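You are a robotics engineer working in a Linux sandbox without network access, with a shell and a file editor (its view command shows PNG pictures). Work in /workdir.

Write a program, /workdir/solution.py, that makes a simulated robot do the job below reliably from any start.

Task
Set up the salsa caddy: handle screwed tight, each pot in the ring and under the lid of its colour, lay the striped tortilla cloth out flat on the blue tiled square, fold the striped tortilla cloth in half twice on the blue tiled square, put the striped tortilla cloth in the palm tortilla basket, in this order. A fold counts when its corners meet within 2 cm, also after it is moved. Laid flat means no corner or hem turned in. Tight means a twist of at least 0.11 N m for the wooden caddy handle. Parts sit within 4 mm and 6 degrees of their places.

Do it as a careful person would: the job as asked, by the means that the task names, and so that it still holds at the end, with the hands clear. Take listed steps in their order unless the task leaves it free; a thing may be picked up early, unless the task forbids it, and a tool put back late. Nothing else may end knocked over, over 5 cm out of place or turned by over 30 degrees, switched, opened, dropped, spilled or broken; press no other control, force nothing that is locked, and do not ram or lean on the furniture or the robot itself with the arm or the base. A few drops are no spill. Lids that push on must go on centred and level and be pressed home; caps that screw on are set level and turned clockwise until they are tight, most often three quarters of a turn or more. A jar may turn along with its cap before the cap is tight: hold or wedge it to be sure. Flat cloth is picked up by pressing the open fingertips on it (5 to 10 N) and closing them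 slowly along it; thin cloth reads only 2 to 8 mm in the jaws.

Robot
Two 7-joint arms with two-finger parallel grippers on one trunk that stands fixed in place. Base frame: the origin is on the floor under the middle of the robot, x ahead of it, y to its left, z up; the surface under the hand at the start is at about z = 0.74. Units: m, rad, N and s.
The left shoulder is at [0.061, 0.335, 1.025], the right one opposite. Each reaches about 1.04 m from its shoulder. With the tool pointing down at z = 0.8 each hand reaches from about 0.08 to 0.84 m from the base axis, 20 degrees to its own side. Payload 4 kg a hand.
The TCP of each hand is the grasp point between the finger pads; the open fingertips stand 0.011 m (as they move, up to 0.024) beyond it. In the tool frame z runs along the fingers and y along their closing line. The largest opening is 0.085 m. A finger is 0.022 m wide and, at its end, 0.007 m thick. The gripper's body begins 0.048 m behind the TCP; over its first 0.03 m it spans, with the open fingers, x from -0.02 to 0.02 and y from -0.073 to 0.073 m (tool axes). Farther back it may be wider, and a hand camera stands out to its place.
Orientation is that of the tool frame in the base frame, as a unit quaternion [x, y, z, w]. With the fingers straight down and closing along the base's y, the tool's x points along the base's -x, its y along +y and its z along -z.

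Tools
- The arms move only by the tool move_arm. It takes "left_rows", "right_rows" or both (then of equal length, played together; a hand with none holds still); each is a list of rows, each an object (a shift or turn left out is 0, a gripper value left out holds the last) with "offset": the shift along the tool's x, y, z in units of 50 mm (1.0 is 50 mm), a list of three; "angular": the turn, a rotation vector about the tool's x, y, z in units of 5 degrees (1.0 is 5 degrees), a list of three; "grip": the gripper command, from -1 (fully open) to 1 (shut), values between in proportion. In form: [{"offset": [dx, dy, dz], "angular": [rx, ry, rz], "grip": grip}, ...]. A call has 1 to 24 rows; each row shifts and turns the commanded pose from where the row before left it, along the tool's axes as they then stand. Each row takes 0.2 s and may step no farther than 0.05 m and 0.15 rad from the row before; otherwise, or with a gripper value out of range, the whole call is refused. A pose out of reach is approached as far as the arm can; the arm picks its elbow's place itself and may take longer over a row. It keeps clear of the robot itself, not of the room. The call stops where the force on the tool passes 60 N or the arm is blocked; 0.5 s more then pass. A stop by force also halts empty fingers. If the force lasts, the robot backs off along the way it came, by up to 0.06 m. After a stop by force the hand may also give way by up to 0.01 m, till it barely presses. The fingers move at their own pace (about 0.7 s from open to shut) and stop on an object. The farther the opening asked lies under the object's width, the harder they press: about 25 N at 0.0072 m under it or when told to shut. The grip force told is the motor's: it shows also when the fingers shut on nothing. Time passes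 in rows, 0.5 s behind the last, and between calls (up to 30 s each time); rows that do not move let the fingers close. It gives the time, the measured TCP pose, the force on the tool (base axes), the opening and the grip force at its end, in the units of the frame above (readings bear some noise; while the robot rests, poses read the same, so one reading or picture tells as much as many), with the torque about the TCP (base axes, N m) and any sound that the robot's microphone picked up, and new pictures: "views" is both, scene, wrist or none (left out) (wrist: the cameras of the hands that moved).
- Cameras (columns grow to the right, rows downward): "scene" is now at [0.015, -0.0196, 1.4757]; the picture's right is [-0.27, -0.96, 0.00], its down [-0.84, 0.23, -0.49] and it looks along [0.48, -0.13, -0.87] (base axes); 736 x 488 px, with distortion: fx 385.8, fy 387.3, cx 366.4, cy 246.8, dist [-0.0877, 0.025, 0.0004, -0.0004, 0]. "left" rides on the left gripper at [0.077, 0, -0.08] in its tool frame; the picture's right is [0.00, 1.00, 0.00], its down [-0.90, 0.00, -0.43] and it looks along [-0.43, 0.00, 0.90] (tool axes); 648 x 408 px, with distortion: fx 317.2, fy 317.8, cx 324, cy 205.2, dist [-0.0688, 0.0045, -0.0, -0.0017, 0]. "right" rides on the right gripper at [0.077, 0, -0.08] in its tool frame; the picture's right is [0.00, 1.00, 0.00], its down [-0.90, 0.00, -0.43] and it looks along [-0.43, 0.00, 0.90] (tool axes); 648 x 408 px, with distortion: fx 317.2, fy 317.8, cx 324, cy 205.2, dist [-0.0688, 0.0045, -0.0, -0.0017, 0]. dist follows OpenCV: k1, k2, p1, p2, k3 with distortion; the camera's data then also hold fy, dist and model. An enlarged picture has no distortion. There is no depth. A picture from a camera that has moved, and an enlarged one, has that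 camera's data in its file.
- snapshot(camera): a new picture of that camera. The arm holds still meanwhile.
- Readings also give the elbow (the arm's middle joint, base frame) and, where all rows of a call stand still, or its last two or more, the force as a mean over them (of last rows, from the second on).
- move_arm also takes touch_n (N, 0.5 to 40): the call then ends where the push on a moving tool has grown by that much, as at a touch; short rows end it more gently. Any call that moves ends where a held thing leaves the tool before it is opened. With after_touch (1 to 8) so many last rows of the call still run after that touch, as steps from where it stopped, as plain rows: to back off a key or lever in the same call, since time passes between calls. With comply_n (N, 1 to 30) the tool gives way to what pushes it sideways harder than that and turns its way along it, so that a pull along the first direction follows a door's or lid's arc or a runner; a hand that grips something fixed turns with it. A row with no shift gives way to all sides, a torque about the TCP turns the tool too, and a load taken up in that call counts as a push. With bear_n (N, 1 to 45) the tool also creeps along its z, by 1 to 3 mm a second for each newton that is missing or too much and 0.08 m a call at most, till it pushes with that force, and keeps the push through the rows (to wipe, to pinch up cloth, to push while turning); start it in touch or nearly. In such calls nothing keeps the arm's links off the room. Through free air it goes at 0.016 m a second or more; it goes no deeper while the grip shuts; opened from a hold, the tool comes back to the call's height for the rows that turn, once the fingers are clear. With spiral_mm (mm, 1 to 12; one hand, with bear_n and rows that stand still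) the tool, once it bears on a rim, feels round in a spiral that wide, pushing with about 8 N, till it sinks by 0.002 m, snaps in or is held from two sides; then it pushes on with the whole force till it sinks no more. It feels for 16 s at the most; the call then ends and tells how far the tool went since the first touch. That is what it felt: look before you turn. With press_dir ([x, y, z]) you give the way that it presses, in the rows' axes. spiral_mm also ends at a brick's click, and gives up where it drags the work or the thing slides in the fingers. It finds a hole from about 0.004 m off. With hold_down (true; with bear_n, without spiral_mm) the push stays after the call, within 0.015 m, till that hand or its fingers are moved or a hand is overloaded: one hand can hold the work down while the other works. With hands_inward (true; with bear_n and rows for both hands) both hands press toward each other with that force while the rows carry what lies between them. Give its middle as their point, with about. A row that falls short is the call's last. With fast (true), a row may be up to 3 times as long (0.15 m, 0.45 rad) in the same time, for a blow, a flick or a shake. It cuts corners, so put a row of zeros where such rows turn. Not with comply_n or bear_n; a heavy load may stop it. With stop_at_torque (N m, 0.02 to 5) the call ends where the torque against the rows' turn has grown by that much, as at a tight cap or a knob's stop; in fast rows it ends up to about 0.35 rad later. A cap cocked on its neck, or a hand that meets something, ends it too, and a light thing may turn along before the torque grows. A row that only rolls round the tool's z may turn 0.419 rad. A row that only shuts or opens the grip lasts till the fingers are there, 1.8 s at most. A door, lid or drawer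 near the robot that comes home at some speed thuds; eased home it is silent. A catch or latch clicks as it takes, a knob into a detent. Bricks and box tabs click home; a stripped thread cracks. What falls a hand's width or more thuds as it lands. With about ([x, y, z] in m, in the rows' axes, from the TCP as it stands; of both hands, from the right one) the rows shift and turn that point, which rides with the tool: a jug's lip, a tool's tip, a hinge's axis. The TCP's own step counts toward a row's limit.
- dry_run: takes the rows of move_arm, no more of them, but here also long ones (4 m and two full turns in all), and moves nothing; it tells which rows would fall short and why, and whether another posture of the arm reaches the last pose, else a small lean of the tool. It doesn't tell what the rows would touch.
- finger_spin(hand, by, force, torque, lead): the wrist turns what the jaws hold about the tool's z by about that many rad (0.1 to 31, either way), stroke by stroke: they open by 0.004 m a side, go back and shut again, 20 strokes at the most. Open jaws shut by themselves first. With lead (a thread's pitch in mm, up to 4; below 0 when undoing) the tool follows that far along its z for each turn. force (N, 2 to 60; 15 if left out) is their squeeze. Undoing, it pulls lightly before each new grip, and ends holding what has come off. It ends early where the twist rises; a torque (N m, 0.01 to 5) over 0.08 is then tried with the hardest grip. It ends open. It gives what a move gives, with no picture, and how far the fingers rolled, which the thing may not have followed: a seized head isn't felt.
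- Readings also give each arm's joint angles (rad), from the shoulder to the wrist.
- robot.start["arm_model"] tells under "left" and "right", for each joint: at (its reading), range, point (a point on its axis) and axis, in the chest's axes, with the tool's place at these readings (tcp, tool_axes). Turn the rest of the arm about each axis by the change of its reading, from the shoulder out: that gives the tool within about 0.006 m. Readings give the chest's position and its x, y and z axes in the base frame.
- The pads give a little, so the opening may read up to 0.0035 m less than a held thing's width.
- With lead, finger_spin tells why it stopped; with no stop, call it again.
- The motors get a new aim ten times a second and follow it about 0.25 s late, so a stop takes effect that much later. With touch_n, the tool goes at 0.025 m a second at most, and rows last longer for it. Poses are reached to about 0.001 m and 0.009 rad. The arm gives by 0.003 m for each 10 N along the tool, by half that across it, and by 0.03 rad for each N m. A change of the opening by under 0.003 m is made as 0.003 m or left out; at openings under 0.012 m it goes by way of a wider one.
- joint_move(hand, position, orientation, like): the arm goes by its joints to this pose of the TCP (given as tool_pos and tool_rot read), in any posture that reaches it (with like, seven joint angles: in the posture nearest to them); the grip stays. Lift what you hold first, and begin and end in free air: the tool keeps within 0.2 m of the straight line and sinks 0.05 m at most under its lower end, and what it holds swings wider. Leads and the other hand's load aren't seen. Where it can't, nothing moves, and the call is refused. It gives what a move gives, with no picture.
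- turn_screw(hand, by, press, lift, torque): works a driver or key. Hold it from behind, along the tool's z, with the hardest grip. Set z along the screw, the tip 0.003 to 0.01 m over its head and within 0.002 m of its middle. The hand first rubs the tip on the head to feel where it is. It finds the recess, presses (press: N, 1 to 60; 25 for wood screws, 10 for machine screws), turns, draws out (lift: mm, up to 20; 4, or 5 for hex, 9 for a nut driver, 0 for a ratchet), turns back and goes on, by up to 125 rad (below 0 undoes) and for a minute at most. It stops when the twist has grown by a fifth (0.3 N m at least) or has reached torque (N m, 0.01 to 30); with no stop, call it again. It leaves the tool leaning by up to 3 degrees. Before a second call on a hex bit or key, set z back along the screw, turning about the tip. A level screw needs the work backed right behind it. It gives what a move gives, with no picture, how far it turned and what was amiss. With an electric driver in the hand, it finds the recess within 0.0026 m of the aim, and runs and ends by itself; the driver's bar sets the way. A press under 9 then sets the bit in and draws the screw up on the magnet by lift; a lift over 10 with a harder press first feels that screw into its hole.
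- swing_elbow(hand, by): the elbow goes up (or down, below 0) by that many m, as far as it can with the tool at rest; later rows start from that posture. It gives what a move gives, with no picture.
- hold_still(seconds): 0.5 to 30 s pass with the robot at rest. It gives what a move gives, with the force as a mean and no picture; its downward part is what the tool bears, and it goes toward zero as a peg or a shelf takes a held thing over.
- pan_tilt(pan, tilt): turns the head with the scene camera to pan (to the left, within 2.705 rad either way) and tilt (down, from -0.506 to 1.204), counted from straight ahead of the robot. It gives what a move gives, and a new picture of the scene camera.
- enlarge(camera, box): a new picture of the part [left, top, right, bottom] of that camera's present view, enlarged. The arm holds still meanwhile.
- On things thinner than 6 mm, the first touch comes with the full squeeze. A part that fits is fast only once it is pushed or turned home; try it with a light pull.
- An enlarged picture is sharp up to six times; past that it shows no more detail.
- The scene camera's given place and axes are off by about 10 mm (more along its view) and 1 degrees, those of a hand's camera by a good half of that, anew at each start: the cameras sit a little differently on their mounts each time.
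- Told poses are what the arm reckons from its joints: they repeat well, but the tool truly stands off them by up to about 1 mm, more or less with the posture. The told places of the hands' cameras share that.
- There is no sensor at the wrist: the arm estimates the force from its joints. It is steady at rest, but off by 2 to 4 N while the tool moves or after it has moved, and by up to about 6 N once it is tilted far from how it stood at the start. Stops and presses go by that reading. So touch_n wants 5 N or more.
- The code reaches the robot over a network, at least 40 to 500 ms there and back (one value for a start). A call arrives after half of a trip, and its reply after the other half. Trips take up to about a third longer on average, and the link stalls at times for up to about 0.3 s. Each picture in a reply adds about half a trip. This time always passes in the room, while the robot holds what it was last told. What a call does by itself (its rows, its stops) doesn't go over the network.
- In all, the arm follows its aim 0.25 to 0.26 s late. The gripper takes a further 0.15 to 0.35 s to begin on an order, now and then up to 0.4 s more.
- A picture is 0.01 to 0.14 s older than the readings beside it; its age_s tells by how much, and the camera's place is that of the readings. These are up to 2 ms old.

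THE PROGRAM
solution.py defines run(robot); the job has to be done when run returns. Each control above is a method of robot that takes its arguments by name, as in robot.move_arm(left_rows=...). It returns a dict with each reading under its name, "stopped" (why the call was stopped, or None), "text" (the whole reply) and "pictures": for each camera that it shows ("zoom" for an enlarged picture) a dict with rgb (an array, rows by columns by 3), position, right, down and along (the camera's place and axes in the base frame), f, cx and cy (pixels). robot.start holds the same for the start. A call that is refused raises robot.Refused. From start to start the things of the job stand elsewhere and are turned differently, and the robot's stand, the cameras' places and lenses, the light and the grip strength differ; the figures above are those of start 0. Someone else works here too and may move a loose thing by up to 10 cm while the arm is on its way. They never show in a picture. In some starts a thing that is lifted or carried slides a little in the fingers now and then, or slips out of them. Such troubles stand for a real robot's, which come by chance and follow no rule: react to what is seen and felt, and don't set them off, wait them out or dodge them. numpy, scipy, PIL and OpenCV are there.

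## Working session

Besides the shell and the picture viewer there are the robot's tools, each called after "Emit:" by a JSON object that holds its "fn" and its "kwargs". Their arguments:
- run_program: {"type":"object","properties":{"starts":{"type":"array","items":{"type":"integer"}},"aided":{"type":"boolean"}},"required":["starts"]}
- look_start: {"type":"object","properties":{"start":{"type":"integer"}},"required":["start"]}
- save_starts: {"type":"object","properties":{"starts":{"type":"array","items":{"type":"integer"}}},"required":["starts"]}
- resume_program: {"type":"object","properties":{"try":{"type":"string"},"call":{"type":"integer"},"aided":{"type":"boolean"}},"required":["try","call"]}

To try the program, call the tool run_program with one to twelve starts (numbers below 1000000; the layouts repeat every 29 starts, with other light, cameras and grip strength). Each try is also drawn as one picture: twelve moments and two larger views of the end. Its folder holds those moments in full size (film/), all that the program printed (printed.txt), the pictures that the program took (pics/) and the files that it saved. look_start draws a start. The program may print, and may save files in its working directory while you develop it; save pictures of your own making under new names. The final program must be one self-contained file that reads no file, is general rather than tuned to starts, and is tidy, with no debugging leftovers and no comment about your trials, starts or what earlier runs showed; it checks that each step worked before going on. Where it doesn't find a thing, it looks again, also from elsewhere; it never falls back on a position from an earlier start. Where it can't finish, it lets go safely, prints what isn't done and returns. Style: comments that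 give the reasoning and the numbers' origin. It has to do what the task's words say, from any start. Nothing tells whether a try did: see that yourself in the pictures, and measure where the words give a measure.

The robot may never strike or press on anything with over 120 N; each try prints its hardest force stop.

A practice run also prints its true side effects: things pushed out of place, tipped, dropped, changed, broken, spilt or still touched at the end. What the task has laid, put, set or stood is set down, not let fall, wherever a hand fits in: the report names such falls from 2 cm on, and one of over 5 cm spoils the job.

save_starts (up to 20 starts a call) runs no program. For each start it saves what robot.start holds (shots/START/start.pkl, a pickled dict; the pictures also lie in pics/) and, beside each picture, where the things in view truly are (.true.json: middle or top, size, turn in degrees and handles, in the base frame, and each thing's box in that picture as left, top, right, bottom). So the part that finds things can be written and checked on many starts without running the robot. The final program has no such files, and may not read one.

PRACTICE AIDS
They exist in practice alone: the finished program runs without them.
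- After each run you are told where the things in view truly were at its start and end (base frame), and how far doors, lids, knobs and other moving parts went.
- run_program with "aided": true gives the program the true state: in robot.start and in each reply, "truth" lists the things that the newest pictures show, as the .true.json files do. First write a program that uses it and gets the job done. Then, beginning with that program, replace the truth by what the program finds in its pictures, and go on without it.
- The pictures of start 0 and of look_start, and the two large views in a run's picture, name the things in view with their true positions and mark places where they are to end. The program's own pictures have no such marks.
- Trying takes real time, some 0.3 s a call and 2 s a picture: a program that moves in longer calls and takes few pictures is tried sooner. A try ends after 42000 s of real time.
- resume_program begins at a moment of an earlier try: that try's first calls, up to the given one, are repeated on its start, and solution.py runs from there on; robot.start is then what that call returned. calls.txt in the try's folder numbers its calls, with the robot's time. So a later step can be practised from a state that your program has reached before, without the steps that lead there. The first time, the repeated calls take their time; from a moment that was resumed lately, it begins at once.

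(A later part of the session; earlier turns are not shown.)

```bash
cd /workdir/dev && cat src/10_camera.py src/20_motion.py
```

```text
# ---------------------------------------------------------------- cameras

# What the open fingers hide of a hand camera's picture (left half, pixels; the right half
# mirrors it), with room for the camera sitting 6 mm off its place.
FINGER_OUTLINE = np.array([[0, 328], [70, 322], [155, 238], [222, 238], [236, 320], [208, 408], [0, 408]])
WOOD = np.array([1.0, 0.8, 0.56], np.float32)   # the table's colour, as measured; white is then about 1.2


def balanced(rgb):
    """The picture with its exposure and colour cast taken out: the bare table is the grey card."""
    pixels = rgb[::3, ::3].reshape(-1, 3).astype(np.float32)
    red, green, blue = pixels.T
    wood = (red > 1.08 * green) & (red < 1.6 * green) & (green > 1.15 * blue) & (green < 1.9 * blue) & (green > 70)
    gain = WOOD / np.median(pixels[wood], axis=0) if wood.mean() > 0.02 else 0.6 / pixels.mean()
    return rgb * np.float32(gain)


class View:
    """A picture and the camera that took it. `mount` corrects the told pose of the camera:
    a shift and a rotation vector, both in the camera's own axes."""

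    def __init__(self, picture, camera, mount=np.zeros(6)):
        self.picture, self.camera = picture, camera
        u, _, vt = np.linalg.svd(np.array([picture["right"], picture["down"], picture["along"]]).T)
        self.pos = np.asarray(picture["position"]) + u @ vt @ mount[:3]
        self.rot = u @ vt @ turned(mount[3:6])
        self.focal = np.array([picture["f"], picture.get("fy", picture["f"])])
        self.middle = np.array([picture["cx"], picture["cy"]]) - 0.5    # from pixel edges to centres
        self.lens = np.asarray(picture.get("dist", np.zeros(5)), float)

    def rgb(self):
        return balanced(self.picture["rgb"])

    def free(self):
        """1 where the picture is clear of its border and of the hand's own fingers."""
        free = np.zeros(self.rgb.shape[:2], np.float32)
        free[2:-2, 2:-2] = 1
        if self.camera != "scene":
            mirrored = FINGER_OUTLINE * [-1, 1] + [free.shape[1], 0]
            cv2.fillPoly(free, [FINGER_OUTLINE, mirrored], 0)
        return free

    def project(self, points):
        local = (np.asarray(points) - self.pos) @ self.rot
        depth = np.maximum(local[..., 2], 1e-3)
        x, y = local[..., 0] / depth, local[..., 1] / depth
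        k1, k2, p1, p2, k3 = self.lens
        r2 = np.minimum(x * x + y * y, 3.0)     # the polynomial is void outside the picture
        radial = 1 + r2 * (k1 + r2 * (k2 + r2 * k3))
        bent = (x * radial + 2 * p1 * x * y + p2 * (r2 + 2 * x * x),
                y * radial + 2 * p2 * x * y + p1 * (r2 + 2 * y * y))
        return np.stack(bent, axis=-1) * self.focal + self.middle

    def at_pixels(self, pixels, image=None):
        """Bilinear samples of the picture (or of a layer made from it); 0 outside it."""
        image = self.rgb if image is None else image
        grid = np.clip(pixels, -9, 9999).astype(np.float32).reshape(len(pixels), -1, 2)
        return cv2.remap(image, grid, None, cv2.INTER_LINEAR).reshape(pixels.shape[:-1] + image.shape[2:])

    def shows(self, pixels):
        return self.at_pixels(pixels, self.free) > 0.99

    def draw(self, chart, height=0.0, image=None):
        """The chart as this picture shows it at a height over the table, and where it shows it."""
        pixels = self.project(above(chart.xy, height))
        return self.at_pixels(pixels, image), self.shows(pixels)


# ---------------------------------------------------------------- the tiled square

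SQUARE = 0.35               # side of the tiled square: three by three tiles with a star each
TILE = SQUARE / 3
STARS = np.array(list(itertools.product((-TILE, 0, TILE), repeat=2)))


def find_square(view):
    """Rough frame of the tiled square: the one large blue patch on the table."""
    chart = Chart(Frame((0, 0)), (0.1, 1.1), (-0.7, 0.7), 0.004)
    rgb, seen = view.draw(chart)
    red, green, blue = np.moveaxis(rgb, -1, 0)
    for blueness in (1.25, 1.05, 0.9):      # floor and walls in a wide view upset the grey card
        mask = seen & (blue > blueness * red + 0.015) & (green > (0.65 + 0.3 * blueness) * red)
        labels, count = ndimage.label(opened(closed(mask, 3), 12))
        for label in range(1, count + 1):
            frame, sides = bounding_box(chart.xy[labels == label])
            if np.all(np.abs(sides - SQUARE) < 0.04):
                return frame
    return None


def star_pixels(view, square):
    """Which of the nine stars the picture shows, and at which pixels."""
    cell, half, search = 0.001, 37, 55
    angles = np.arange(8) * np.pi / 4
    points = np.where(np.arange(8) % 2, 13.4, 35.0)[:, None] * toward(angles).T     # mm, as printed
    fine = np.zeros((8 * (2 * half + 1),) * 2, np.float32)
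    cv2.fillPoly(fine, [np.round((points + half + 0.5) * 8 * 16 - 8).astype(np.int32)], 1, shift=4)
    pattern = cv2.resize(fine, None, fx=1 / 8, fy=1 / 8, interpolation=cv2.INTER_AREA)
    found, pixels = [], []
    for number, star in enumerate(STARS):
        span = (-(half + search) * cell, (half + search + 0.5) * cell)
        chart = Chart(Frame(square.world(star), square.yaw), span, span, cell)
        rgb, seen = view.draw(chart)
        light = np.log(rgb[..., 1] + 0.04)
        light -= cv2.GaussianBlur(light, (0, 0), 5)        # takes out the arms' shadows
        match = cv2.matchTemplate(light, pattern - cv2.GaussianBlur(pattern, (0, 0), 5), cv2.TM_CCOEFF_NORMED)
        row, col = np.unravel_index(np.argmax(match[1:-1, 1:-1]), match[2:, 2:].shape)
        near = match[row:row + 3, col:col + 3]
        tips = np.round(points + (row, col) + half + 1).astype(int)
        if near[1, 1] < 0.75 or not seen[tips[:, 0], tips[:, 1]].all():
            continue
        shift = [(a - c) / (2 * (a - 2 * b + c)) for a, b, c in (near[:, 1], near[1])]
        found.append(number)
        pixels.append(view.project(above(chart.point(np.add((row, col), shift) + half + 1), 0)))
    return np.array(found, int), np.reshape(pixels, (-1, 2))


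def calibrate(views, square):
    """Fit the square's frame and each camera's mount to the stars in the views.
    A hand's mount comes out because it looks from sides that lie half a turn apart."""
    cameras = ("scene",) + HANDS
    # How far the task says things are off: the head's mount 10 mm and 1 degree, the hands' a good
    # half of that, and each arm as a whole (the last three of a camera's nine numbers) 1 mm.
    spread = np.concatenate([np.repeat([0.01 * scale, 0.018 * scale, 0.001], 3) for scale in (1, 0.6, 0.6)])

    def unpack(x):
        return Frame(x[:2], x[2]), dict(zip(cameras, x[3:].reshape(3, 9)))

    def misfit(x):
        frame, mounts = unpack(x)
        errors = [(View(view.picture, view.camera, mounts[view.camera])
                   .project(above(frame.world(STARS[found]), 0) + mounts[view.camera][6:]) - pixels).ravel()
                  for view, (found, pixels) in zip(views, sightings)]
        return np.concatenate(errors + [0.5 * x[3:] / spread])

    x = np.concatenate([square.centre, [square.yaw], np.zeros(27)])
    for _ in range(3):
        square, mounts = unpack(x)
        sightings = [star_pixels(View(view.picture, view.camera, mounts[view.camera]), square) for view in views]
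        x = least_squares(misfit, x, loss="soft_l1", f_scale=2.0, x_scale=0.01).x
    errors = misfit(x)[:-len(spread)]
    if len(errors) < 40 or np.median(np.abs(errors)) > 2:       # a good fit leaves under 1 pixel
        raise Trouble("the stars of the tiled square were not made out")
    return unpack(x)


# ---------------------------------------------------------------- arms

OPEN = 0.085                # largest opening of a gripper
ROW_TIME = 0.2
CAMERA_AT = np.array([0.077, 0.0, -0.08])       # a hand's camera, in its tool frame
SHOULDER = {hand: np.array([0.06, 0.33 * SIDE[hand], 1.025]) for hand in HANDS}
WRIST_BACK = 0.31           # from the TCP back to the wrist's bend (arm_model)
WRIST_RANGE = (0.26, 0.725)     # from the shoulder: the elbow's ends give 0.243 and 0.735


def pointing_down(yaw, lean=(0, 0, 0)):
    """Tool orientation with the fingers down and closing across the direction `yaw`. The camera
    stands on the side opposite to `yaw` and looks that way. `lean` is a further rotation vector."""
    return turned(lean) @ turned(yaw * UP) @ np.diag([-1.0, 1.0, -1.0])


def fingertips(opening):
    """How far the fingertips stand beyond the TCP: they swing on 57 mm links, from 0.024 m shut
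    to 0.011 m open."""
    return 0.024 - 0.057 + np.sqrt(0.057 ** 2 - ((opening - 0.012) / 2) ** 2)


def yaw_and_lean(rot):
    lean = swing(-UP, rot[:, 2])
    return heading(-(turned(-lean) @ rot)[:, 0]), lean


def wrist_turn(hand, pos, yaw):
    """About how far from the middle of its range (+-3.05) the last joint stands at this yaw."""
    return wrap(yaw - np.pi - heading(np.asarray(pos)[:2] - SHOULDER[hand][:2]))


def within_reach(hand, place, rot, carried=(0, 0, 0), level_jaws=False):
    """The pose that has the tool's point `carried` at `place`, leaning from `rot` only as far as
    the arm's reach demands. With level_jaws it leans about the closing line, so that both
    fingertips stay at one height."""
    axis = rot[:, 1] if level_jaws else unit(np.cross(place - SHOULDER[hand], UP))
    angles = np.arange(-90, 91) * 0.01
    rots = turned(angles[:, None] * axis) @ rot
    reach = np.linalg.norm(place - rots @ np.add(carried, (0, 0, WRIST_BACK)) - SHOULDER[hand], axis=1)
    best = rots[np.argmin(1000 * np.abs(reach - np.clip(reach, *WRIST_RANGE)) + np.abs(angles))]
    return place - best @ carried, best


def reaching(hand, pos, yaw, lean=(0, 0, 0)):
    return within_reach(hand, pos, pointing_down(yaw, lean))


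def looking(hand, eye, yaw=np.pi, lean=(0, 0, 0)):
    """The pose that puts the hand's camera at `eye`. Tipped by 0.25 rad, the part of its picture
    that the fingers leave free is centred on what lies straight below; `lean` turns it from there."""
    return within_reach(hand, eye, pointing_down(yaw, lean) @ turned([0, 0.25, 0]), CAMERA_AT)


class Leg:
    """One straight stretch of a move. poses: {hand: (position, orientation) or None to stay};
    opening: of those hands' jaws, set at once, or (from, to) to go there evenly."""

    def __init__(self, poses, speed=0.22, opening=None, rows=1):
        self.poses, self.speed, self.opening, self.rows = poses, speed, opening, rows


class Rig:
    """The robot's controls, in terms of poses in the base frame."""

    def __init__(self, robot):
        self.robot, self.state = robot, robot.start
        self.mounts = {camera: np.zeros(6) for camera in ("scene",) + HANDS}
        self.head = robot.start["pictures"].get("scene")

    def call(self, control, **arguments):
        try:
            reply = getattr(self.robot, control)(**arguments)
        except self.robot.Refused as refusal:
            raise Trouble(f"{control} was refused: {refusal}") from None
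        if "left_tool_pos" in reply:
            self.state = reply
        return reply

    def pos(self, hand):
        return np.array(self.state[f"{hand}_tool_pos"])

    def rot(self, hand):
        return Rotation.from_quat(self.state[f"{hand}_tool_rot"]).as_matrix()

    def opening(self, hand):
        return self.state[f"{hand}_opening"]

    def force(self, hand):
        return np.array(self.state.get(f"{hand}_mean force", self.state[f"{hand}_ft_force"]))

    def shifted(self, hand, shift):
        return self.pos(hand) + shift, self.rot(hand)

    def raised(self, hand, height):
        """The present pose, moved up to `height` over the table if it is lower."""
        return self.shifted(hand, UP * max(0.0, TABLE + height - self.pos(hand)[2]))

    def rows(self, legs):
        """The rows of move_arm for these legs. Position, yaw and lean change evenly, and the yaw
        goes the way round that stays within the last joint's range."""
        hands = [hand for hand in HANDS if any(hand in leg.poses for leg in legs)]
        rows, now = {hand: [] for hand in hands}, {}
        for hand in hands:
            pos, (yaw, lean) = self.pos(hand), yaw_and_lean(self.rot(hand))
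            by_joint = np.pi + heading(pos - SHOULDER[hand]) - SIDE[hand] * self.state[f"{hand}_joint angles"][6]
            now[hand] = np.concatenate([pos, [by_joint + wrap(yaw - by_joint)], lean])
        for leg in legs:
            goal, count = dict(now), leg.rows
            for hand, pose in leg.poses.items():
                if pose is None:
                    continue
                yaw, lean = yaw_and_lean(pose[1])
                middle = np.pi + heading(pose[0] - SHOULDER[hand])
                yaw = now[hand][3] + wrap(yaw - now[hand][3])
                if abs(yaw - middle) > np.pi and abs(yaw - now[hand][3]) > 0.3:
                    yaw = middle + wrap(yaw - middle)
                goal[hand] = np.concatenate([pose[0], [yaw], lean])
                change = goal[hand] - now[hand]
                # The wrist keeps to the speed too: a quick lean swings the elbow, and the tool strays.
                way = max(np.linalg.norm(change[:3]), WRIST_BACK * np.linalg.norm(change[4:]))
                count = max(count, way / (leg.speed * ROW_TIME), np.linalg.norm(change[3:]) / 0.13)     # 0.15 rad is allowed
            count = int(np.ceil(count))
            for hand in hands:
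                steps = np.linspace(now[hand], goal[hand], count + 1)
                for number, (a, b) in enumerate(zip(steps, steps[1:]), 1):
                    rot = pointing_down(a[3], a[4:])
                    row = {"offset": (rot.T @ (b[:3] - a[:3]) / 0.05).tolist(),
                           "angular": (rotvec_of(rot.T @ pointing_down(b[3], b[4:])) / np.radians(5)).tolist()}
                    if leg.opening is not None and hand in leg.poses:
                        first, last = np.broadcast_to(leg.opening, 2)
                        width = first + (last - first) * number / count
                        row["grip"] = float(np.clip(1 - 2 * width / OPEN, -1, 1))
                    rows[hand].append(row)
            now = goal
        return rows

    def move(self, *legs, **options):
        """Run the legs. Returns whether a stop that was asked for (touch_n, stop_at_torque)
        ended them; any other stop, or a pose out of reach, raises Trouble."""
        rows = self.rows(legs)
        for first in range(0, len(next(iter(rows.values()))), 24):
            reply = self.call("move_arm", **{f"{hand}_rows": part[first:first + 24] for hand, part in rows.items()},
                              **options)
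            if reply["stopped"] and "asked" in reply["stopped"]:
                return True
            if reply["stopped"]:
                raise (Slipped if "left the tool" in reply["stopped"] else Trouble)(reply["stopped"])
            if "out of reach" in reply["text"]:
                raise FellShort("a pose was out of reach")
        return False

    def go(self, hand, pose=None, speed=0.22, opening=None, rows=1, **options):
        return self.move(Leg({hand: pose}, speed, opening, rows), **options)

    def home(self, hand):
        """High up beside the work, the elbow straight up, the last joint in mid-range."""
        if self.pos(hand)[2] < TABLE + 0.22:
            self.go(hand, reaching(hand, above(self.pos(hand), 0.24), *yaw_and_lean(self.rot(hand))))
        self.call("joint_move", hand=hand, position=[0.46, 0.40 * SIDE[hand], TABLE + 0.31],
                  orientation=Rotation.from_matrix(pointing_down(np.pi)).as_quat().tolist(),
                  like=[-0.17, 0.27, 0.0, 1.55, 0.0, 1.3, 0.17])

    def unwind(self, hand):
        """Work close to the shoulder winds the first joints up toward their ends; undo that."""
        angles = self.state[f"{hand}_joint angles"]
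        if abs(angles[0]) > 1.5 or abs(angles[2]) > 0.7:
            self.home(hand)

    def snap(self, camera):
        return View(self.call("snapshot", camera=camera)["pictures"][camera], camera, self.mounts[camera])

    def look_from(self, hand, xy, height, yaw=np.pi, lean=(0, 0, 0)):
        """The view of a hand's camera from this place, or from as near to it as the arm gets."""
        with contextlib.suppress(FellShort):
            self.go(hand, looking(hand, above(xy, height), yaw, lean), opening=OPEN)
        return self.snap(hand)

    def turn_head(self, xy):
        """Aim the scene camera, which stands 0.74 m over the table, at a point on it."""
        tilt = min(np.arctan2(0.74, np.hypot(*xy[:2])), 1.2)
        self.head = self.call("pan_tilt", pan=heading(xy), tilt=float(tilt))["pictures"]["scene"]
        return View(self.head, "scene", self.mounts["scene"])

    def zoom(self, xy, radius):
        """The scene camera's enlarged view of the table within `radius` of xy."""
        ring = above(xy[:2] + radius * toward(np.arange(8) * np.pi / 4).T, 0.02)
        pixels = View(self.head, "scene", self.mounts["scene"]).project(ring)
        size = np.array(self.head["rgb"].shape[1::-1])
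        low, high = np.clip(pixels.min(axis=0), 0, size - 60), np.clip(pixels.max(axis=0), 60, size)
        box = [int(value) for value in (*low, *high)]
        return View(self.call("enlarge", camera="scene", box=box)["pictures"]["zoom"], "scene", self.mounts["scene"])
```

```bash
cd /workdir/dev && cat src/40_caddy.py; cat dbg.py
```

```text
# ---------------------------------------------------------------- setting up the caddy

# For each kind of part: its width in the jaws, the opening to come down with, and the TCP's height
# over its foot. The pads then cover a pot's upright wall, a lid's knob and the handle's head.
GRASP = {"pot": (0.057, 0.072, 0.040), "lid": (0.016, 0.036, 0.040), "handle": (0.028, 0.05, 0.104)}
# How far over its seat a part may stop and yet have gone in. The handle's bore takes the stud from
# 1.2 mm off and sinks from 14 to 5 mm, where the thread begins; rims stop a pot at 12, a lid at 6 mm.
SUNK = {"handle": 0.009, "pot": 0.003, "lid": 0.003}
TIGHT = 0.16                # N m: the task's 0.11, and more than the reading's noise on top
BRIM_TILT = 0.19            # pots are filled to 5 mm under a brim of 25 mm radius
WRIST_LIMIT = 2.7           # of the last joint's 3.05 rad


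def room_for_hand(angle):
    """How far from the mounted handle the tool's axis must stay, by the angle between its yaw and
    the way to the handle: first the hand's flat back faces it, then its knuckles, then its camera."""
    return np.interp(np.abs(wrap(angle)), [0.5, 1.2, np.pi], [0.062, 0.11, 0.14])


class Caddy:
    """Builds the caddy with the right hand, on whose side all its parts lie."""

    hand = "right"

    def __init__(self, rig, square):
        self.rig, self.square = rig, square
        self.layout, self.lidded = None, set()
        self.held = None        # the part in the jaws, in the tool's frame
        self.brimful = set()    # pots that leaned so far that their contents stand at the brim

    def survey(self):
        """Look over the table right of the square; if that fails, again from higher and wider."""
        close = [(x, y, 0.33) for x, y in ((-0.08, -0.1), (-0.1, -0.3), (-0.08, -0.5), (0.12, -0.44), (0.03, -0.3),
                                           (0.12, -0.16))]
        wide = [(x, y, 0.42) for x, y in ((0.1, 0.0), (-0.1, 0.0), (-0.05, -0.2), (-0.12, -0.4), (-0.05, -0.6),
                                          (0.14, -0.55), (0.16, -0.38), (0.14, -0.22))]
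        for stations in (close, wide):
            self.rig.unwind(self.hand)
            views = [self.rig.look_from(self.hand, self.square.world((x, y)), height) for x, y, height in stations]
            try:
                self.layout = Layout(views, Chart(self.square, (-0.26, 0.34), (-0.68, 0.12), 0.0025), self.lidded)
                return self.layout
            except Trouble:
                if stations is wide:
                    raise

    def look_closer(self, part):
        """Fit a leaning or badly seen part again, from three sides of its own axis."""
        rim, views = part.at(PROFILE[part.kind][0][1]), []
        self.rig.unwind(self.hand)
        for side in OUTWARD[::20]:
            way = unit(part.axis * [0.6, 0.6, 1] + [*0.25 * side, 0])
            x, y, _ = rim + 0.26 * way / way[2]     # nearer than x = 0.29 the arm meets the trunk
            views.append(self.rig.look_from(self.hand, (max(x, 0.29), y), 0.31, lean=swing(UP, way) / 2))
        closer = fit_leaning(views, part.kind, part.colour, rim)
        note("closer", part, closer)
        if closer.support < 0.5:
            raise Trouble(f"the {part} was not made out")
        part.foot, part.axis = closer.foot, closer.axis

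    def confirm(self, part):
        """Make sure by a new picture that nobody has moved the part since it was found."""
        again = fit_part([self.rig.snap(self.hand)], part, (0.005, 0.003, 0.002), (0.3, 0.3, *UPRIGHT[2:]))
        note("stands", part, again.support, dist(again.foot, part.foot))
        if again.support < 0.3 or dist(again.foot, part.foot) > 0.004:
            raise Trouble(f"the {part} is no longer where it was seen")

    def confirm_base(self):
        """The same for the base, whose rings the hand hides: there must be stone just inside its
        edge and none just outside. That holds on 0.8 of it, or on under 0.45 if it is 25 mm off."""
        view = self.rig.snap(self.hand)
        grey = tint(cv2.GaussianBlur(view.rgb, (0, 0), 1.5), "grey")
        inner, outer = (view.project(above(self.layout.stud[:2] + (BASE_RADIUS + margin) * OUTWARD, PLATE))
                        for margin in (-0.006, 0.009))
        clear = view.shows(outer) & (outer[:, 1] < FINGER_OUTLINE[:, 1].min())
        borne_out = clear & (view.at_pixels(inner, grey) > view.at_pixels(outer, grey) + 0.1)
        note("base", borne_out.sum(), clear.sum())
        if borne_out.sum() <= 0.58 * clear.sum():
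            raise Trouble("the base is no longer where it was seen")

    def grasp_yaw(self, part, wanted):
        """The yaw that keeps the fingers clearest of the part's neighbours and of the low side of a
        leaning pot, and the camera clear of the handle; among equally good ones, the nearest to
        the wrist turn that is wanted."""
        def merit(turn):
            closing = toward(middle + turn + np.pi / 2)
            fingers = [part.at(0.03)[:2] + side * (GRASP[part.kind][1] / 2 + 0.008) * closing for side in (-1, 1)]
            room = [dist(finger, place) - radius for finger in fingers
                    for place, radius, top in self.layout.obstacles(part) if TABLE + top > part.at(0.015)[2]]
            to_handle = self.layout.stud - part.at(0.12)
            room.append(np.hypot(*to_handle[:2]) - room_for_hand(middle + turn - heading(to_handle)))
            return ((0 if part.kind == "handle" else min(min(room), 0.03)) - 0.002 * abs(turn - wanted)
                    - 0.03 * abs(closing @ part.axis[:2]) * (part.kind == "pot"))

        middle = np.pi + heading(part.foot - SHOULDER[self.hand])
        return middle + max(np.arange(-2.2, 2.21, 0.1), key=merit)

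    def pick(self, part, wanted_turn=0.0):
        """Take a part along its own axis, and right it slowly, so that nothing slops over."""
        rig, hand = self.rig, self.hand
        width, opening, height = GRASP[part.kind]
        if part.kind != "handle" and (part.tilt > 0.1 or part.support < 0.7):
            self.look_closer(part)
        rig.unwind(hand)
        yaw = self.grasp_yaw(part, wanted_turn)
        lean = swing(UP, part.axis) * (part.tilt > 0.1)     # less than 6 degrees is the fit's noise
        pos, rot = reaching(hand, part.at(height), yaw, lean)
        near = pos - 0.045 * rot[:, 2]
        rig.move(Leg({hand: reaching(hand, above(near, 0.2), yaw)}, opening=OPEN),
                 Leg({hand: within_reach(hand, near, rot)}))
        self.confirm(part)
        rig.move(Leg({hand: None}, opening=opening), Leg({hand: (pos + 0.02 * part.axis, rot)}, 0.06))
        if rig.go(hand, (pos, rot), 0.025, touch_n=8):
            raise Trouble(f"the fingers met something on the way to the {part}")
        rig.move(Leg({hand: None}, opening=(opening, width), rows=3), Leg({hand: None}, opening=0))
        if abs(rig.opening(hand) - width) > 0.005:
            raise Trouble(f"the jaws read {rig.opening(hand):.3f} m, not the width of the {part}")
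        # The pads centre and align the part along their closing line, the tool's y.
        axis = unit(rig.rot(hand).T @ turned(lean) @ UP * [1, 0, 1])
        middle = rig.rot(hand).T @ (part.at(height) - rig.pos(hand)) * [1, 0, 1]
        self.held = Part(part.kind, part.colour, middle - height * axis, axis)
        rig.move(*(Leg({hand: self.holding_at(part.foot + lift * UP, yaw)}, 0.03) for lift in (0.009, 0.02)))
        if part.kind == "pot" and part.tilt > BRIM_TILT:
            self.brimful.add(part.colour)
            if part.colour == "white":      # stiff cream stays heaped till it is tipped 30 degrees back
                back, foot = turned(-0.56 * unit(lean)) @ UP, part.foot + 0.04 * UP
                rig.move(*(Leg({hand: self.holding_at(foot, yaw, axis)}, 0.04, rows=rows)
                           for axis, rows in ((UP, 1), (back, 1), (back, 20), (UP, 1))))

    def held_now(self):
        pos, rot, held = self.rig.pos(self.hand), self.rig.rot(self.hand), self.held
        return Part(held.kind, held.colour, pos + rot @ held.foot, rot @ held.axis)

    def holding_at(self, foot, yaw, axis=UP):
        """The pose that has the held part along an axis, with its foot at this point."""
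        lean = swing(pointing_down(yaw) @ self.held.axis, axis)
        return within_reach(self.hand, foot, pointing_down(yaw, lean), self.held.foot)

    def check_hold(self):
        if abs(self.rig.opening(self.hand) - GRASP[self.held.kind][0]) > 0.008:
            raise Trouble(f"the {self.held} slipped out of the fingers")

    def route(self, part, goal, yaw):
        """Poses that carry the held part to over `goal`: low, but clear of what it crosses,
        and round the mounted handle, which is taller than the fingers are long."""
        hand, stud, start = self.hand, self.layout.stud[:2], self.held_now().foot[:2]
        share = np.linspace(0, 1, 13)
        first = wrist_turn(hand, start, yaw_and_lean(self.rig.rot(hand))[0])
        turns = first + (wrist_turn(hand, goal, yaw) - first) * share
        yaws = turns + np.pi + np.linspace(*(heading(end[:2] - SHOULDER[hand][:2]) for end in (start, goal)), len(share))
        points = np.linspace(start, goal[:2], len(share))
        if part.kind != "handle":
            bearings = heading(start - stud) + wrap(heading(goal[:2] - stud) - heading(start - stud)) * share
            radii = np.maximum(np.linspace(dist(start, stud), dist(goal, stud), len(share)),
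                               room_for_hand(yaws - bearings - np.pi) + 0.004)
            points[1:-1] = (stud + radii[:, None] * toward(bearings).T)[1:-1]
        clear = 0.03 if part.kind == "handle" else 0.015        # the handle's head may slide 0.02 m in the jaws
        heights = [max([BOARD] + [top for place, radius, top in self.layout.obstacles(part)
                                  if dist(point, place) < radius + 0.055]) + clear for point in points]
        heights = ndimage.maximum_filter1d(heights, 3)
        heights = np.minimum(np.maximum.accumulate(heights), np.maximum.accumulate(heights[::-1])[::-1])
        return [self.holding_at(above(point, height), angle) for point, height, angle in zip(points, heights, yaws)]

    def follow(self, poses):
        speeds = 0.03 + 0.07 * np.sin(np.linspace(0, np.pi, len(poses)))      # no jolt at either end
        self.rig.move(*(Leg({self.hand: pose}, speed) for pose, speed in zip(poses, speeds)))

    def lower(self, foot, yaw):
        """Lower the held part till it touches; returns how far over `foot` its own foot stopped."""
        self.rig.go(self.hand, self.holding_at(foot - 0.006 * UP, yaw), 0.015, touch_n=6)
        return self.held_now().foot[2] - foot[2]

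    def release(self, kind):
        self.rig.go(self.hand, opening=GRASP[kind][1])
        self.held = None
        pos, rot = self.rig.shifted(self.hand, 0.035 * UP)
        self.rig.move(Leg({self.hand: within_reach(self.hand, pos, rot)}, 0.06),
                      Leg({self.hand: reaching(self.hand, above(pos, 0.2), yaw_and_lean(rot)[0])}, 0.15))

    def bring(self, part, goal, yaw):
        """Carry a part to `goal` and set it in. If that fails, as when it has slid in the fingers,
        put it back."""
        way = []
        try:
            self.pick(part, wrist_turn(self.hand, goal, yaw))
            way = self.route(part, goal, yaw)
            self.follow(way)
            self.check_hold()
            self.confirm_base()
            self.set_in(goal, yaw)
        except Trouble:
            if way and self.rig.opening(self.hand) > GRASP[part.kind][0] - 0.008:
                self.follow(way[::-1])
                self.lower(above(part.foot, 0), yaw_and_lean(way[0][1])[0])
            raise
        finally:
            self.release(part.kind)

    def cover_brimful(self, foot, yaw):
        """Like lower, for the lid of a brimful pot. Stiff cream squirts out under a lid that is
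        pressed, so that one is only entered and left to settle. Thin salsa wells out round a plug
        that creeps in, so those are shut in one short stroke."""
        if self.held.colour == "white":
            self.rig.go(self.hand, self.holding_at(foot + 0.002 * UP, yaw), 0.008)
            return 0.0
        self.rig.go(self.hand, self.holding_at(foot - 0.0045 * UP, yaw), 0.125)
        return self.held_now().foot[2] - foot[2]

    def set_in(self, goal, yaw):
        """Set the held part in at the aim or, if it lands on an edge there, on circles round it."""
        kind = self.held.kind
        put = self.cover_brimful if kind == "lid" and self.held.colour in self.brimful else self.lower
        for offset in [(0, 0), *0.0018 * OUTWARD[::10], *0.0033 * OUTWARD[::5]][:None if kind == "handle" else 7]:
            aim = goal + [*offset, 0]
            if self.rig.go(self.hand, self.holding_at(aim + 0.018 * UP, yaw), 0.025, touch_n=8):
                raise Trouble(f"the {self.held} touched too early")
            gap = put(aim, yaw)
            note("seat", self.held, offset, gap)
            if gap < SUNK[kind]:
                return
            if gap > 0.017:     # no edge is that high
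                raise Trouble(f"the {self.held} touched too early")
            self.rig.go(self.hand, self.rig.shifted(self.hand, 0.013 * UP))
            self.check_hold()
        raise Trouble(f"the {self.held} did not go into its seat")

    def tighten(self):
        """Spin the handle down its five turns of 1.25 mm thread, and prove the twist."""
        rig, hand = self.rig, self.hand
        _, opening, height = GRASP["handle"]
        pos = self.layout.handle.at(height)
        yaw = np.pi + heading(pos - SHOULDER[hand])
        rig.unwind(hand)
        rig.move(Leg({hand: reaching(hand, above(pos, 0.2), yaw)}, opening=OPEN),
                 Leg({hand: reaching(hand, pos + 0.045 * UP, yaw)}))
        try:
            self.confirm_base()
            rig.go(hand, reaching(hand, pos, yaw), 0.06, opening)
            for _ in range(6):      # a call turns about 15 rad at most
                if rig.call("finger_spin", hand=hand, by=15, force=20, torque=0.16, lead=1.25)["stopped"]:
                    if any(self.twist(angle) > TIGHT for angle in (0.03, 0.06, 0.12)):
                        return self.make_room()
            raise Trouble("the handle did not get tight")
        finally:
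            self.release("handle")

    def twist(self, angle):
        """The torque with which the handle resists a small further turn. The reading drifts while
        the arm moves, so it is taken at rest, against the reading once the jaws have let go."""
        rig, hand = self.rig, self.hand
        rig.go(hand, opening=0)
        rig.go(hand, (rig.pos(hand), turned(-angle * UP) @ rig.rot(hand)), rows=4)
        twisting = rig.state[f"{hand}_moment"][2]
        rig.go(hand, opening=GRASP["handle"][1])
        note("twist", angle, twisting - rig.state[f"{hand}_moment"][2])
        return twisting - rig.state[f"{hand}_moment"][2]

    def make_room(self):
        """If the base crowds the square, or its far ring is beyond an upright hand's reach, lift it
        aside by its handle, by less than the 5 cm allowed."""
        rig, hand, layout = self.rig, self.hand, self.layout

        def lack(shift):
            crowding = self.square.local(layout.stud + shift)[1] + BASE_RADIUS + SQUARE / 2 + 0.03
            beyond = max(dist(ring + shift, SHOULDER[hand]) for ring in layout.rings.values()) - 0.705
            blocked = any(dist(layout.stud + shift, part.foot) < BASE_RADIUS + RIM + 0.01
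                          for part in layout.loose.values())
            return max(crowding, 0) + 2 * max(beyond, 0) + (0.1 + 10 * blocked) * np.linalg.norm(shift)

        shift = min((np.append(length * way, 0) for length in (0, 0.022, 0.033, 0.044) for way in OUTWARD), key=lack)
        if lack(0 * shift) - lack(shift) > 0.01:
            rig.go(hand, opening=0)
            rig.move(*(Leg({hand: rig.shifted(hand, step)}, 0.025) for step in (0.012 * UP, shift + 0.012 * UP, shift)))

    def mount_handle(self):
        if not self.survey().handle_on:
            stud = self.layout.stud
            self.bring(self.layout.handle, stud, np.pi + heading(stud - SHOULDER[self.hand]))
            if not self.survey().handle_on:
                raise Trouble("the handle does not stand on the stud")
        self.tighten()
        self.layout = None

    def order(self):
        """The colours in the order of work. Pots that lean on the board's edge come last, when the
        others are safely shut; among them the steepest, which is nearest to running over, is first."""
        layout = self.survey()
        tilts = {colour: layout.loose.get(("pot", colour), layout.tops[colour]).tilt for colour in COLOURS}
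        return sorted(COLOURS, key=lambda colour: (tilts[colour] > BRIM_TILT, -tilts[colour]))

    def place(self, kind, colour):
        """One pot or lid; the survey that checks it also serves the next part."""
        layout = self.layout or self.survey()
        try:
            if (kind, colour) in layout.loose:
                goal = above(layout.rings[colour], SEAT[kind])
                # The hand's flat back goes toward the handle, as far as the wrist's range allows.
                yaw = heading(layout.stud - goal)
                turn = wrist_turn(self.hand, goal, yaw)
                self.bring(layout.loose[kind, colour], goal, yaw - turn + np.clip(turn, -WRIST_LIMIT, WRIST_LIMIT))
                if kind == "lid":
                    self.lidded.add(colour)
                if (kind, colour) in self.survey().loose:
                    raise Trouble(f"the {colour} {kind} is not seen in its place")
        except Trouble:
            self.layout = None
            raise


# ---- debug wrapper (development only)
import time as _time, pickle as _pickle, builtins as _b, traceback as _tb
np.set_printoptions(precision=4,suppress=True,linewidth=200)
TRUTH={}; REAL=5000
def log(*a):
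    with open('out.txt','a') as f: _b.print(*a,file=f)
_call=Rig.call
_n=[0]; _t0=_time.time()
def _note(r,name,args):
    for x in r.get('truth') or []: TRUTH[x['name']]=x
    with open('log.pkl','ab') as f:
        _pickle.dump((_n[0],name,{k:v for k,v in r.items() if k!='pictures'}),f)
def _dcall(self,control,**k):
    if _time.time()-_t0>REAL: raise TimeoutError()
    try: r=_call(self,control,**k)
    except Trouble as e:
        log('   REFUSED',control,e); raise
    _n[0]+=1
    _note(r,control,k)
    if 'left_tool_pos' in r and control not in('snapshot','enlarge'):
        hs=[h for h in HANDS if h+'_rows' in k or k.get('hand')==h]
        extra=[l for l in r['text'].split('\n') if not l.startswith(('left_','right_','chest','head','clock','truth','stopped','left joints allow','right joints allow'))]
        opts={a:b for a,b in k.items() if not a.endswith('_rows') and a not in('position','orientation','like')}
        log(f"  #{_n[0]} {control} t={r['clock']} real={_time.time()-_t0:.0f}",opts or '',*[f"{h[0]}[{len(k.get(h+'_rows',()))}] p={r[h+'_tool_pos']} F={r[h+'_ft_force']} Mz={r[h+'_moment'][2]} o={r[h+'_opening']} g={r[h+'_finger_force']} q7={r[h+'_joint angles'][6]} e={r[h+'_elbow']}" for h in hs],r['stopped'] or '',extra or '')
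    else: log(f"  #{_n[0]} {control}",k.get('camera',''))
    return r
Rig.call=_dcall
_init=Rig.__init__
def _dinit(self,robot):
    _init(self,robot); _note(robot.start,'start',{})
Rig.__init__=_dinit
def keep(name,obj): _pickle.dump(obj,open(name+'.pkl','wb'))
NAME={'red pot':'red salsa pot','green pot':'green salsa pot','white pot':'white cream pot','red lid':'red pot lid','green lid':'green pot lid','white lid':'white pot lid','brown handle':'wooden caddy handle'}
HALF={'pot':.021,'lid':.015,'handle':.062}
def perr(p):
    t=TRUTH.get(NAME.get(str(p)))
    s=f"{p} s{p.support:.2f} t{np.degrees(p.tilt):.0f}"
    return s+(f"/{t['tilt']} e{((p.at(HALF[p.kind])-t['centre'])*1e3).round(1)}" if t else f" {p.foot}")
def note(tag,*a):
    log('NOTE',tag,*[perr(x) if isinstance(x,Part) and tag!='seat' else (round(float(x),4) if isinstance(x,(float,np.floating)) else x) for x in a])
def print(*a): log('PRINT',*a)
_lay=Layout.__init__
def _dlay(self,*a):
    _lay(self,*a); t=TRUTH.get('stone caddy base')
    log('NOTE layout stud',((self.stud-t['centre'])[:2]*1e3).round(1) if t else self.stud,' | '.join(perr(t) if t.kind!='ring' else '%.2f'%t.support for t in self.tops.values()),'H %.2f'%self.handle.support,'loose',*['%s%s%.2f'%(p.colour[0],p.kind[0],p.support) for p in self.loose.values()])
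Layout.__init__=_dlay
ROUNDS=13; _k=[0]; PEEK=False
def own(): return np.array(TRUTH['striped tortilla cloth']['own_corners'])
def keep_look(view):
    _k[0]+=1; keep('look%02d'%_k[0],('' if view.camera=='scene' else '*',view.picture,TRUTH.get('striped tortilla cloth')))
def note_sheet(job,s):
    t=TRUTH.get('striped tortilla cloth')
    log('NOTE look',_k[0],'open %.2f sides %s blunt %s'%(s.open,(s.sides*1e3).round(),(s.blunt*1e3).round()) if s else None,*((t['lies_open'],(np.c_[job.square.local(own()),own()[:,2]-TABLE]*1000).round().astype(int).tolist()) if t else ()))
def peek(rig):
    if PEEK:
        rig.snap('left'); log('PEEK',((own()-TRUTH['blue tiled square'].get('top',TRUTH['blue tiled square'].get('centre')))*1000).round().astype(int).tolist())
```

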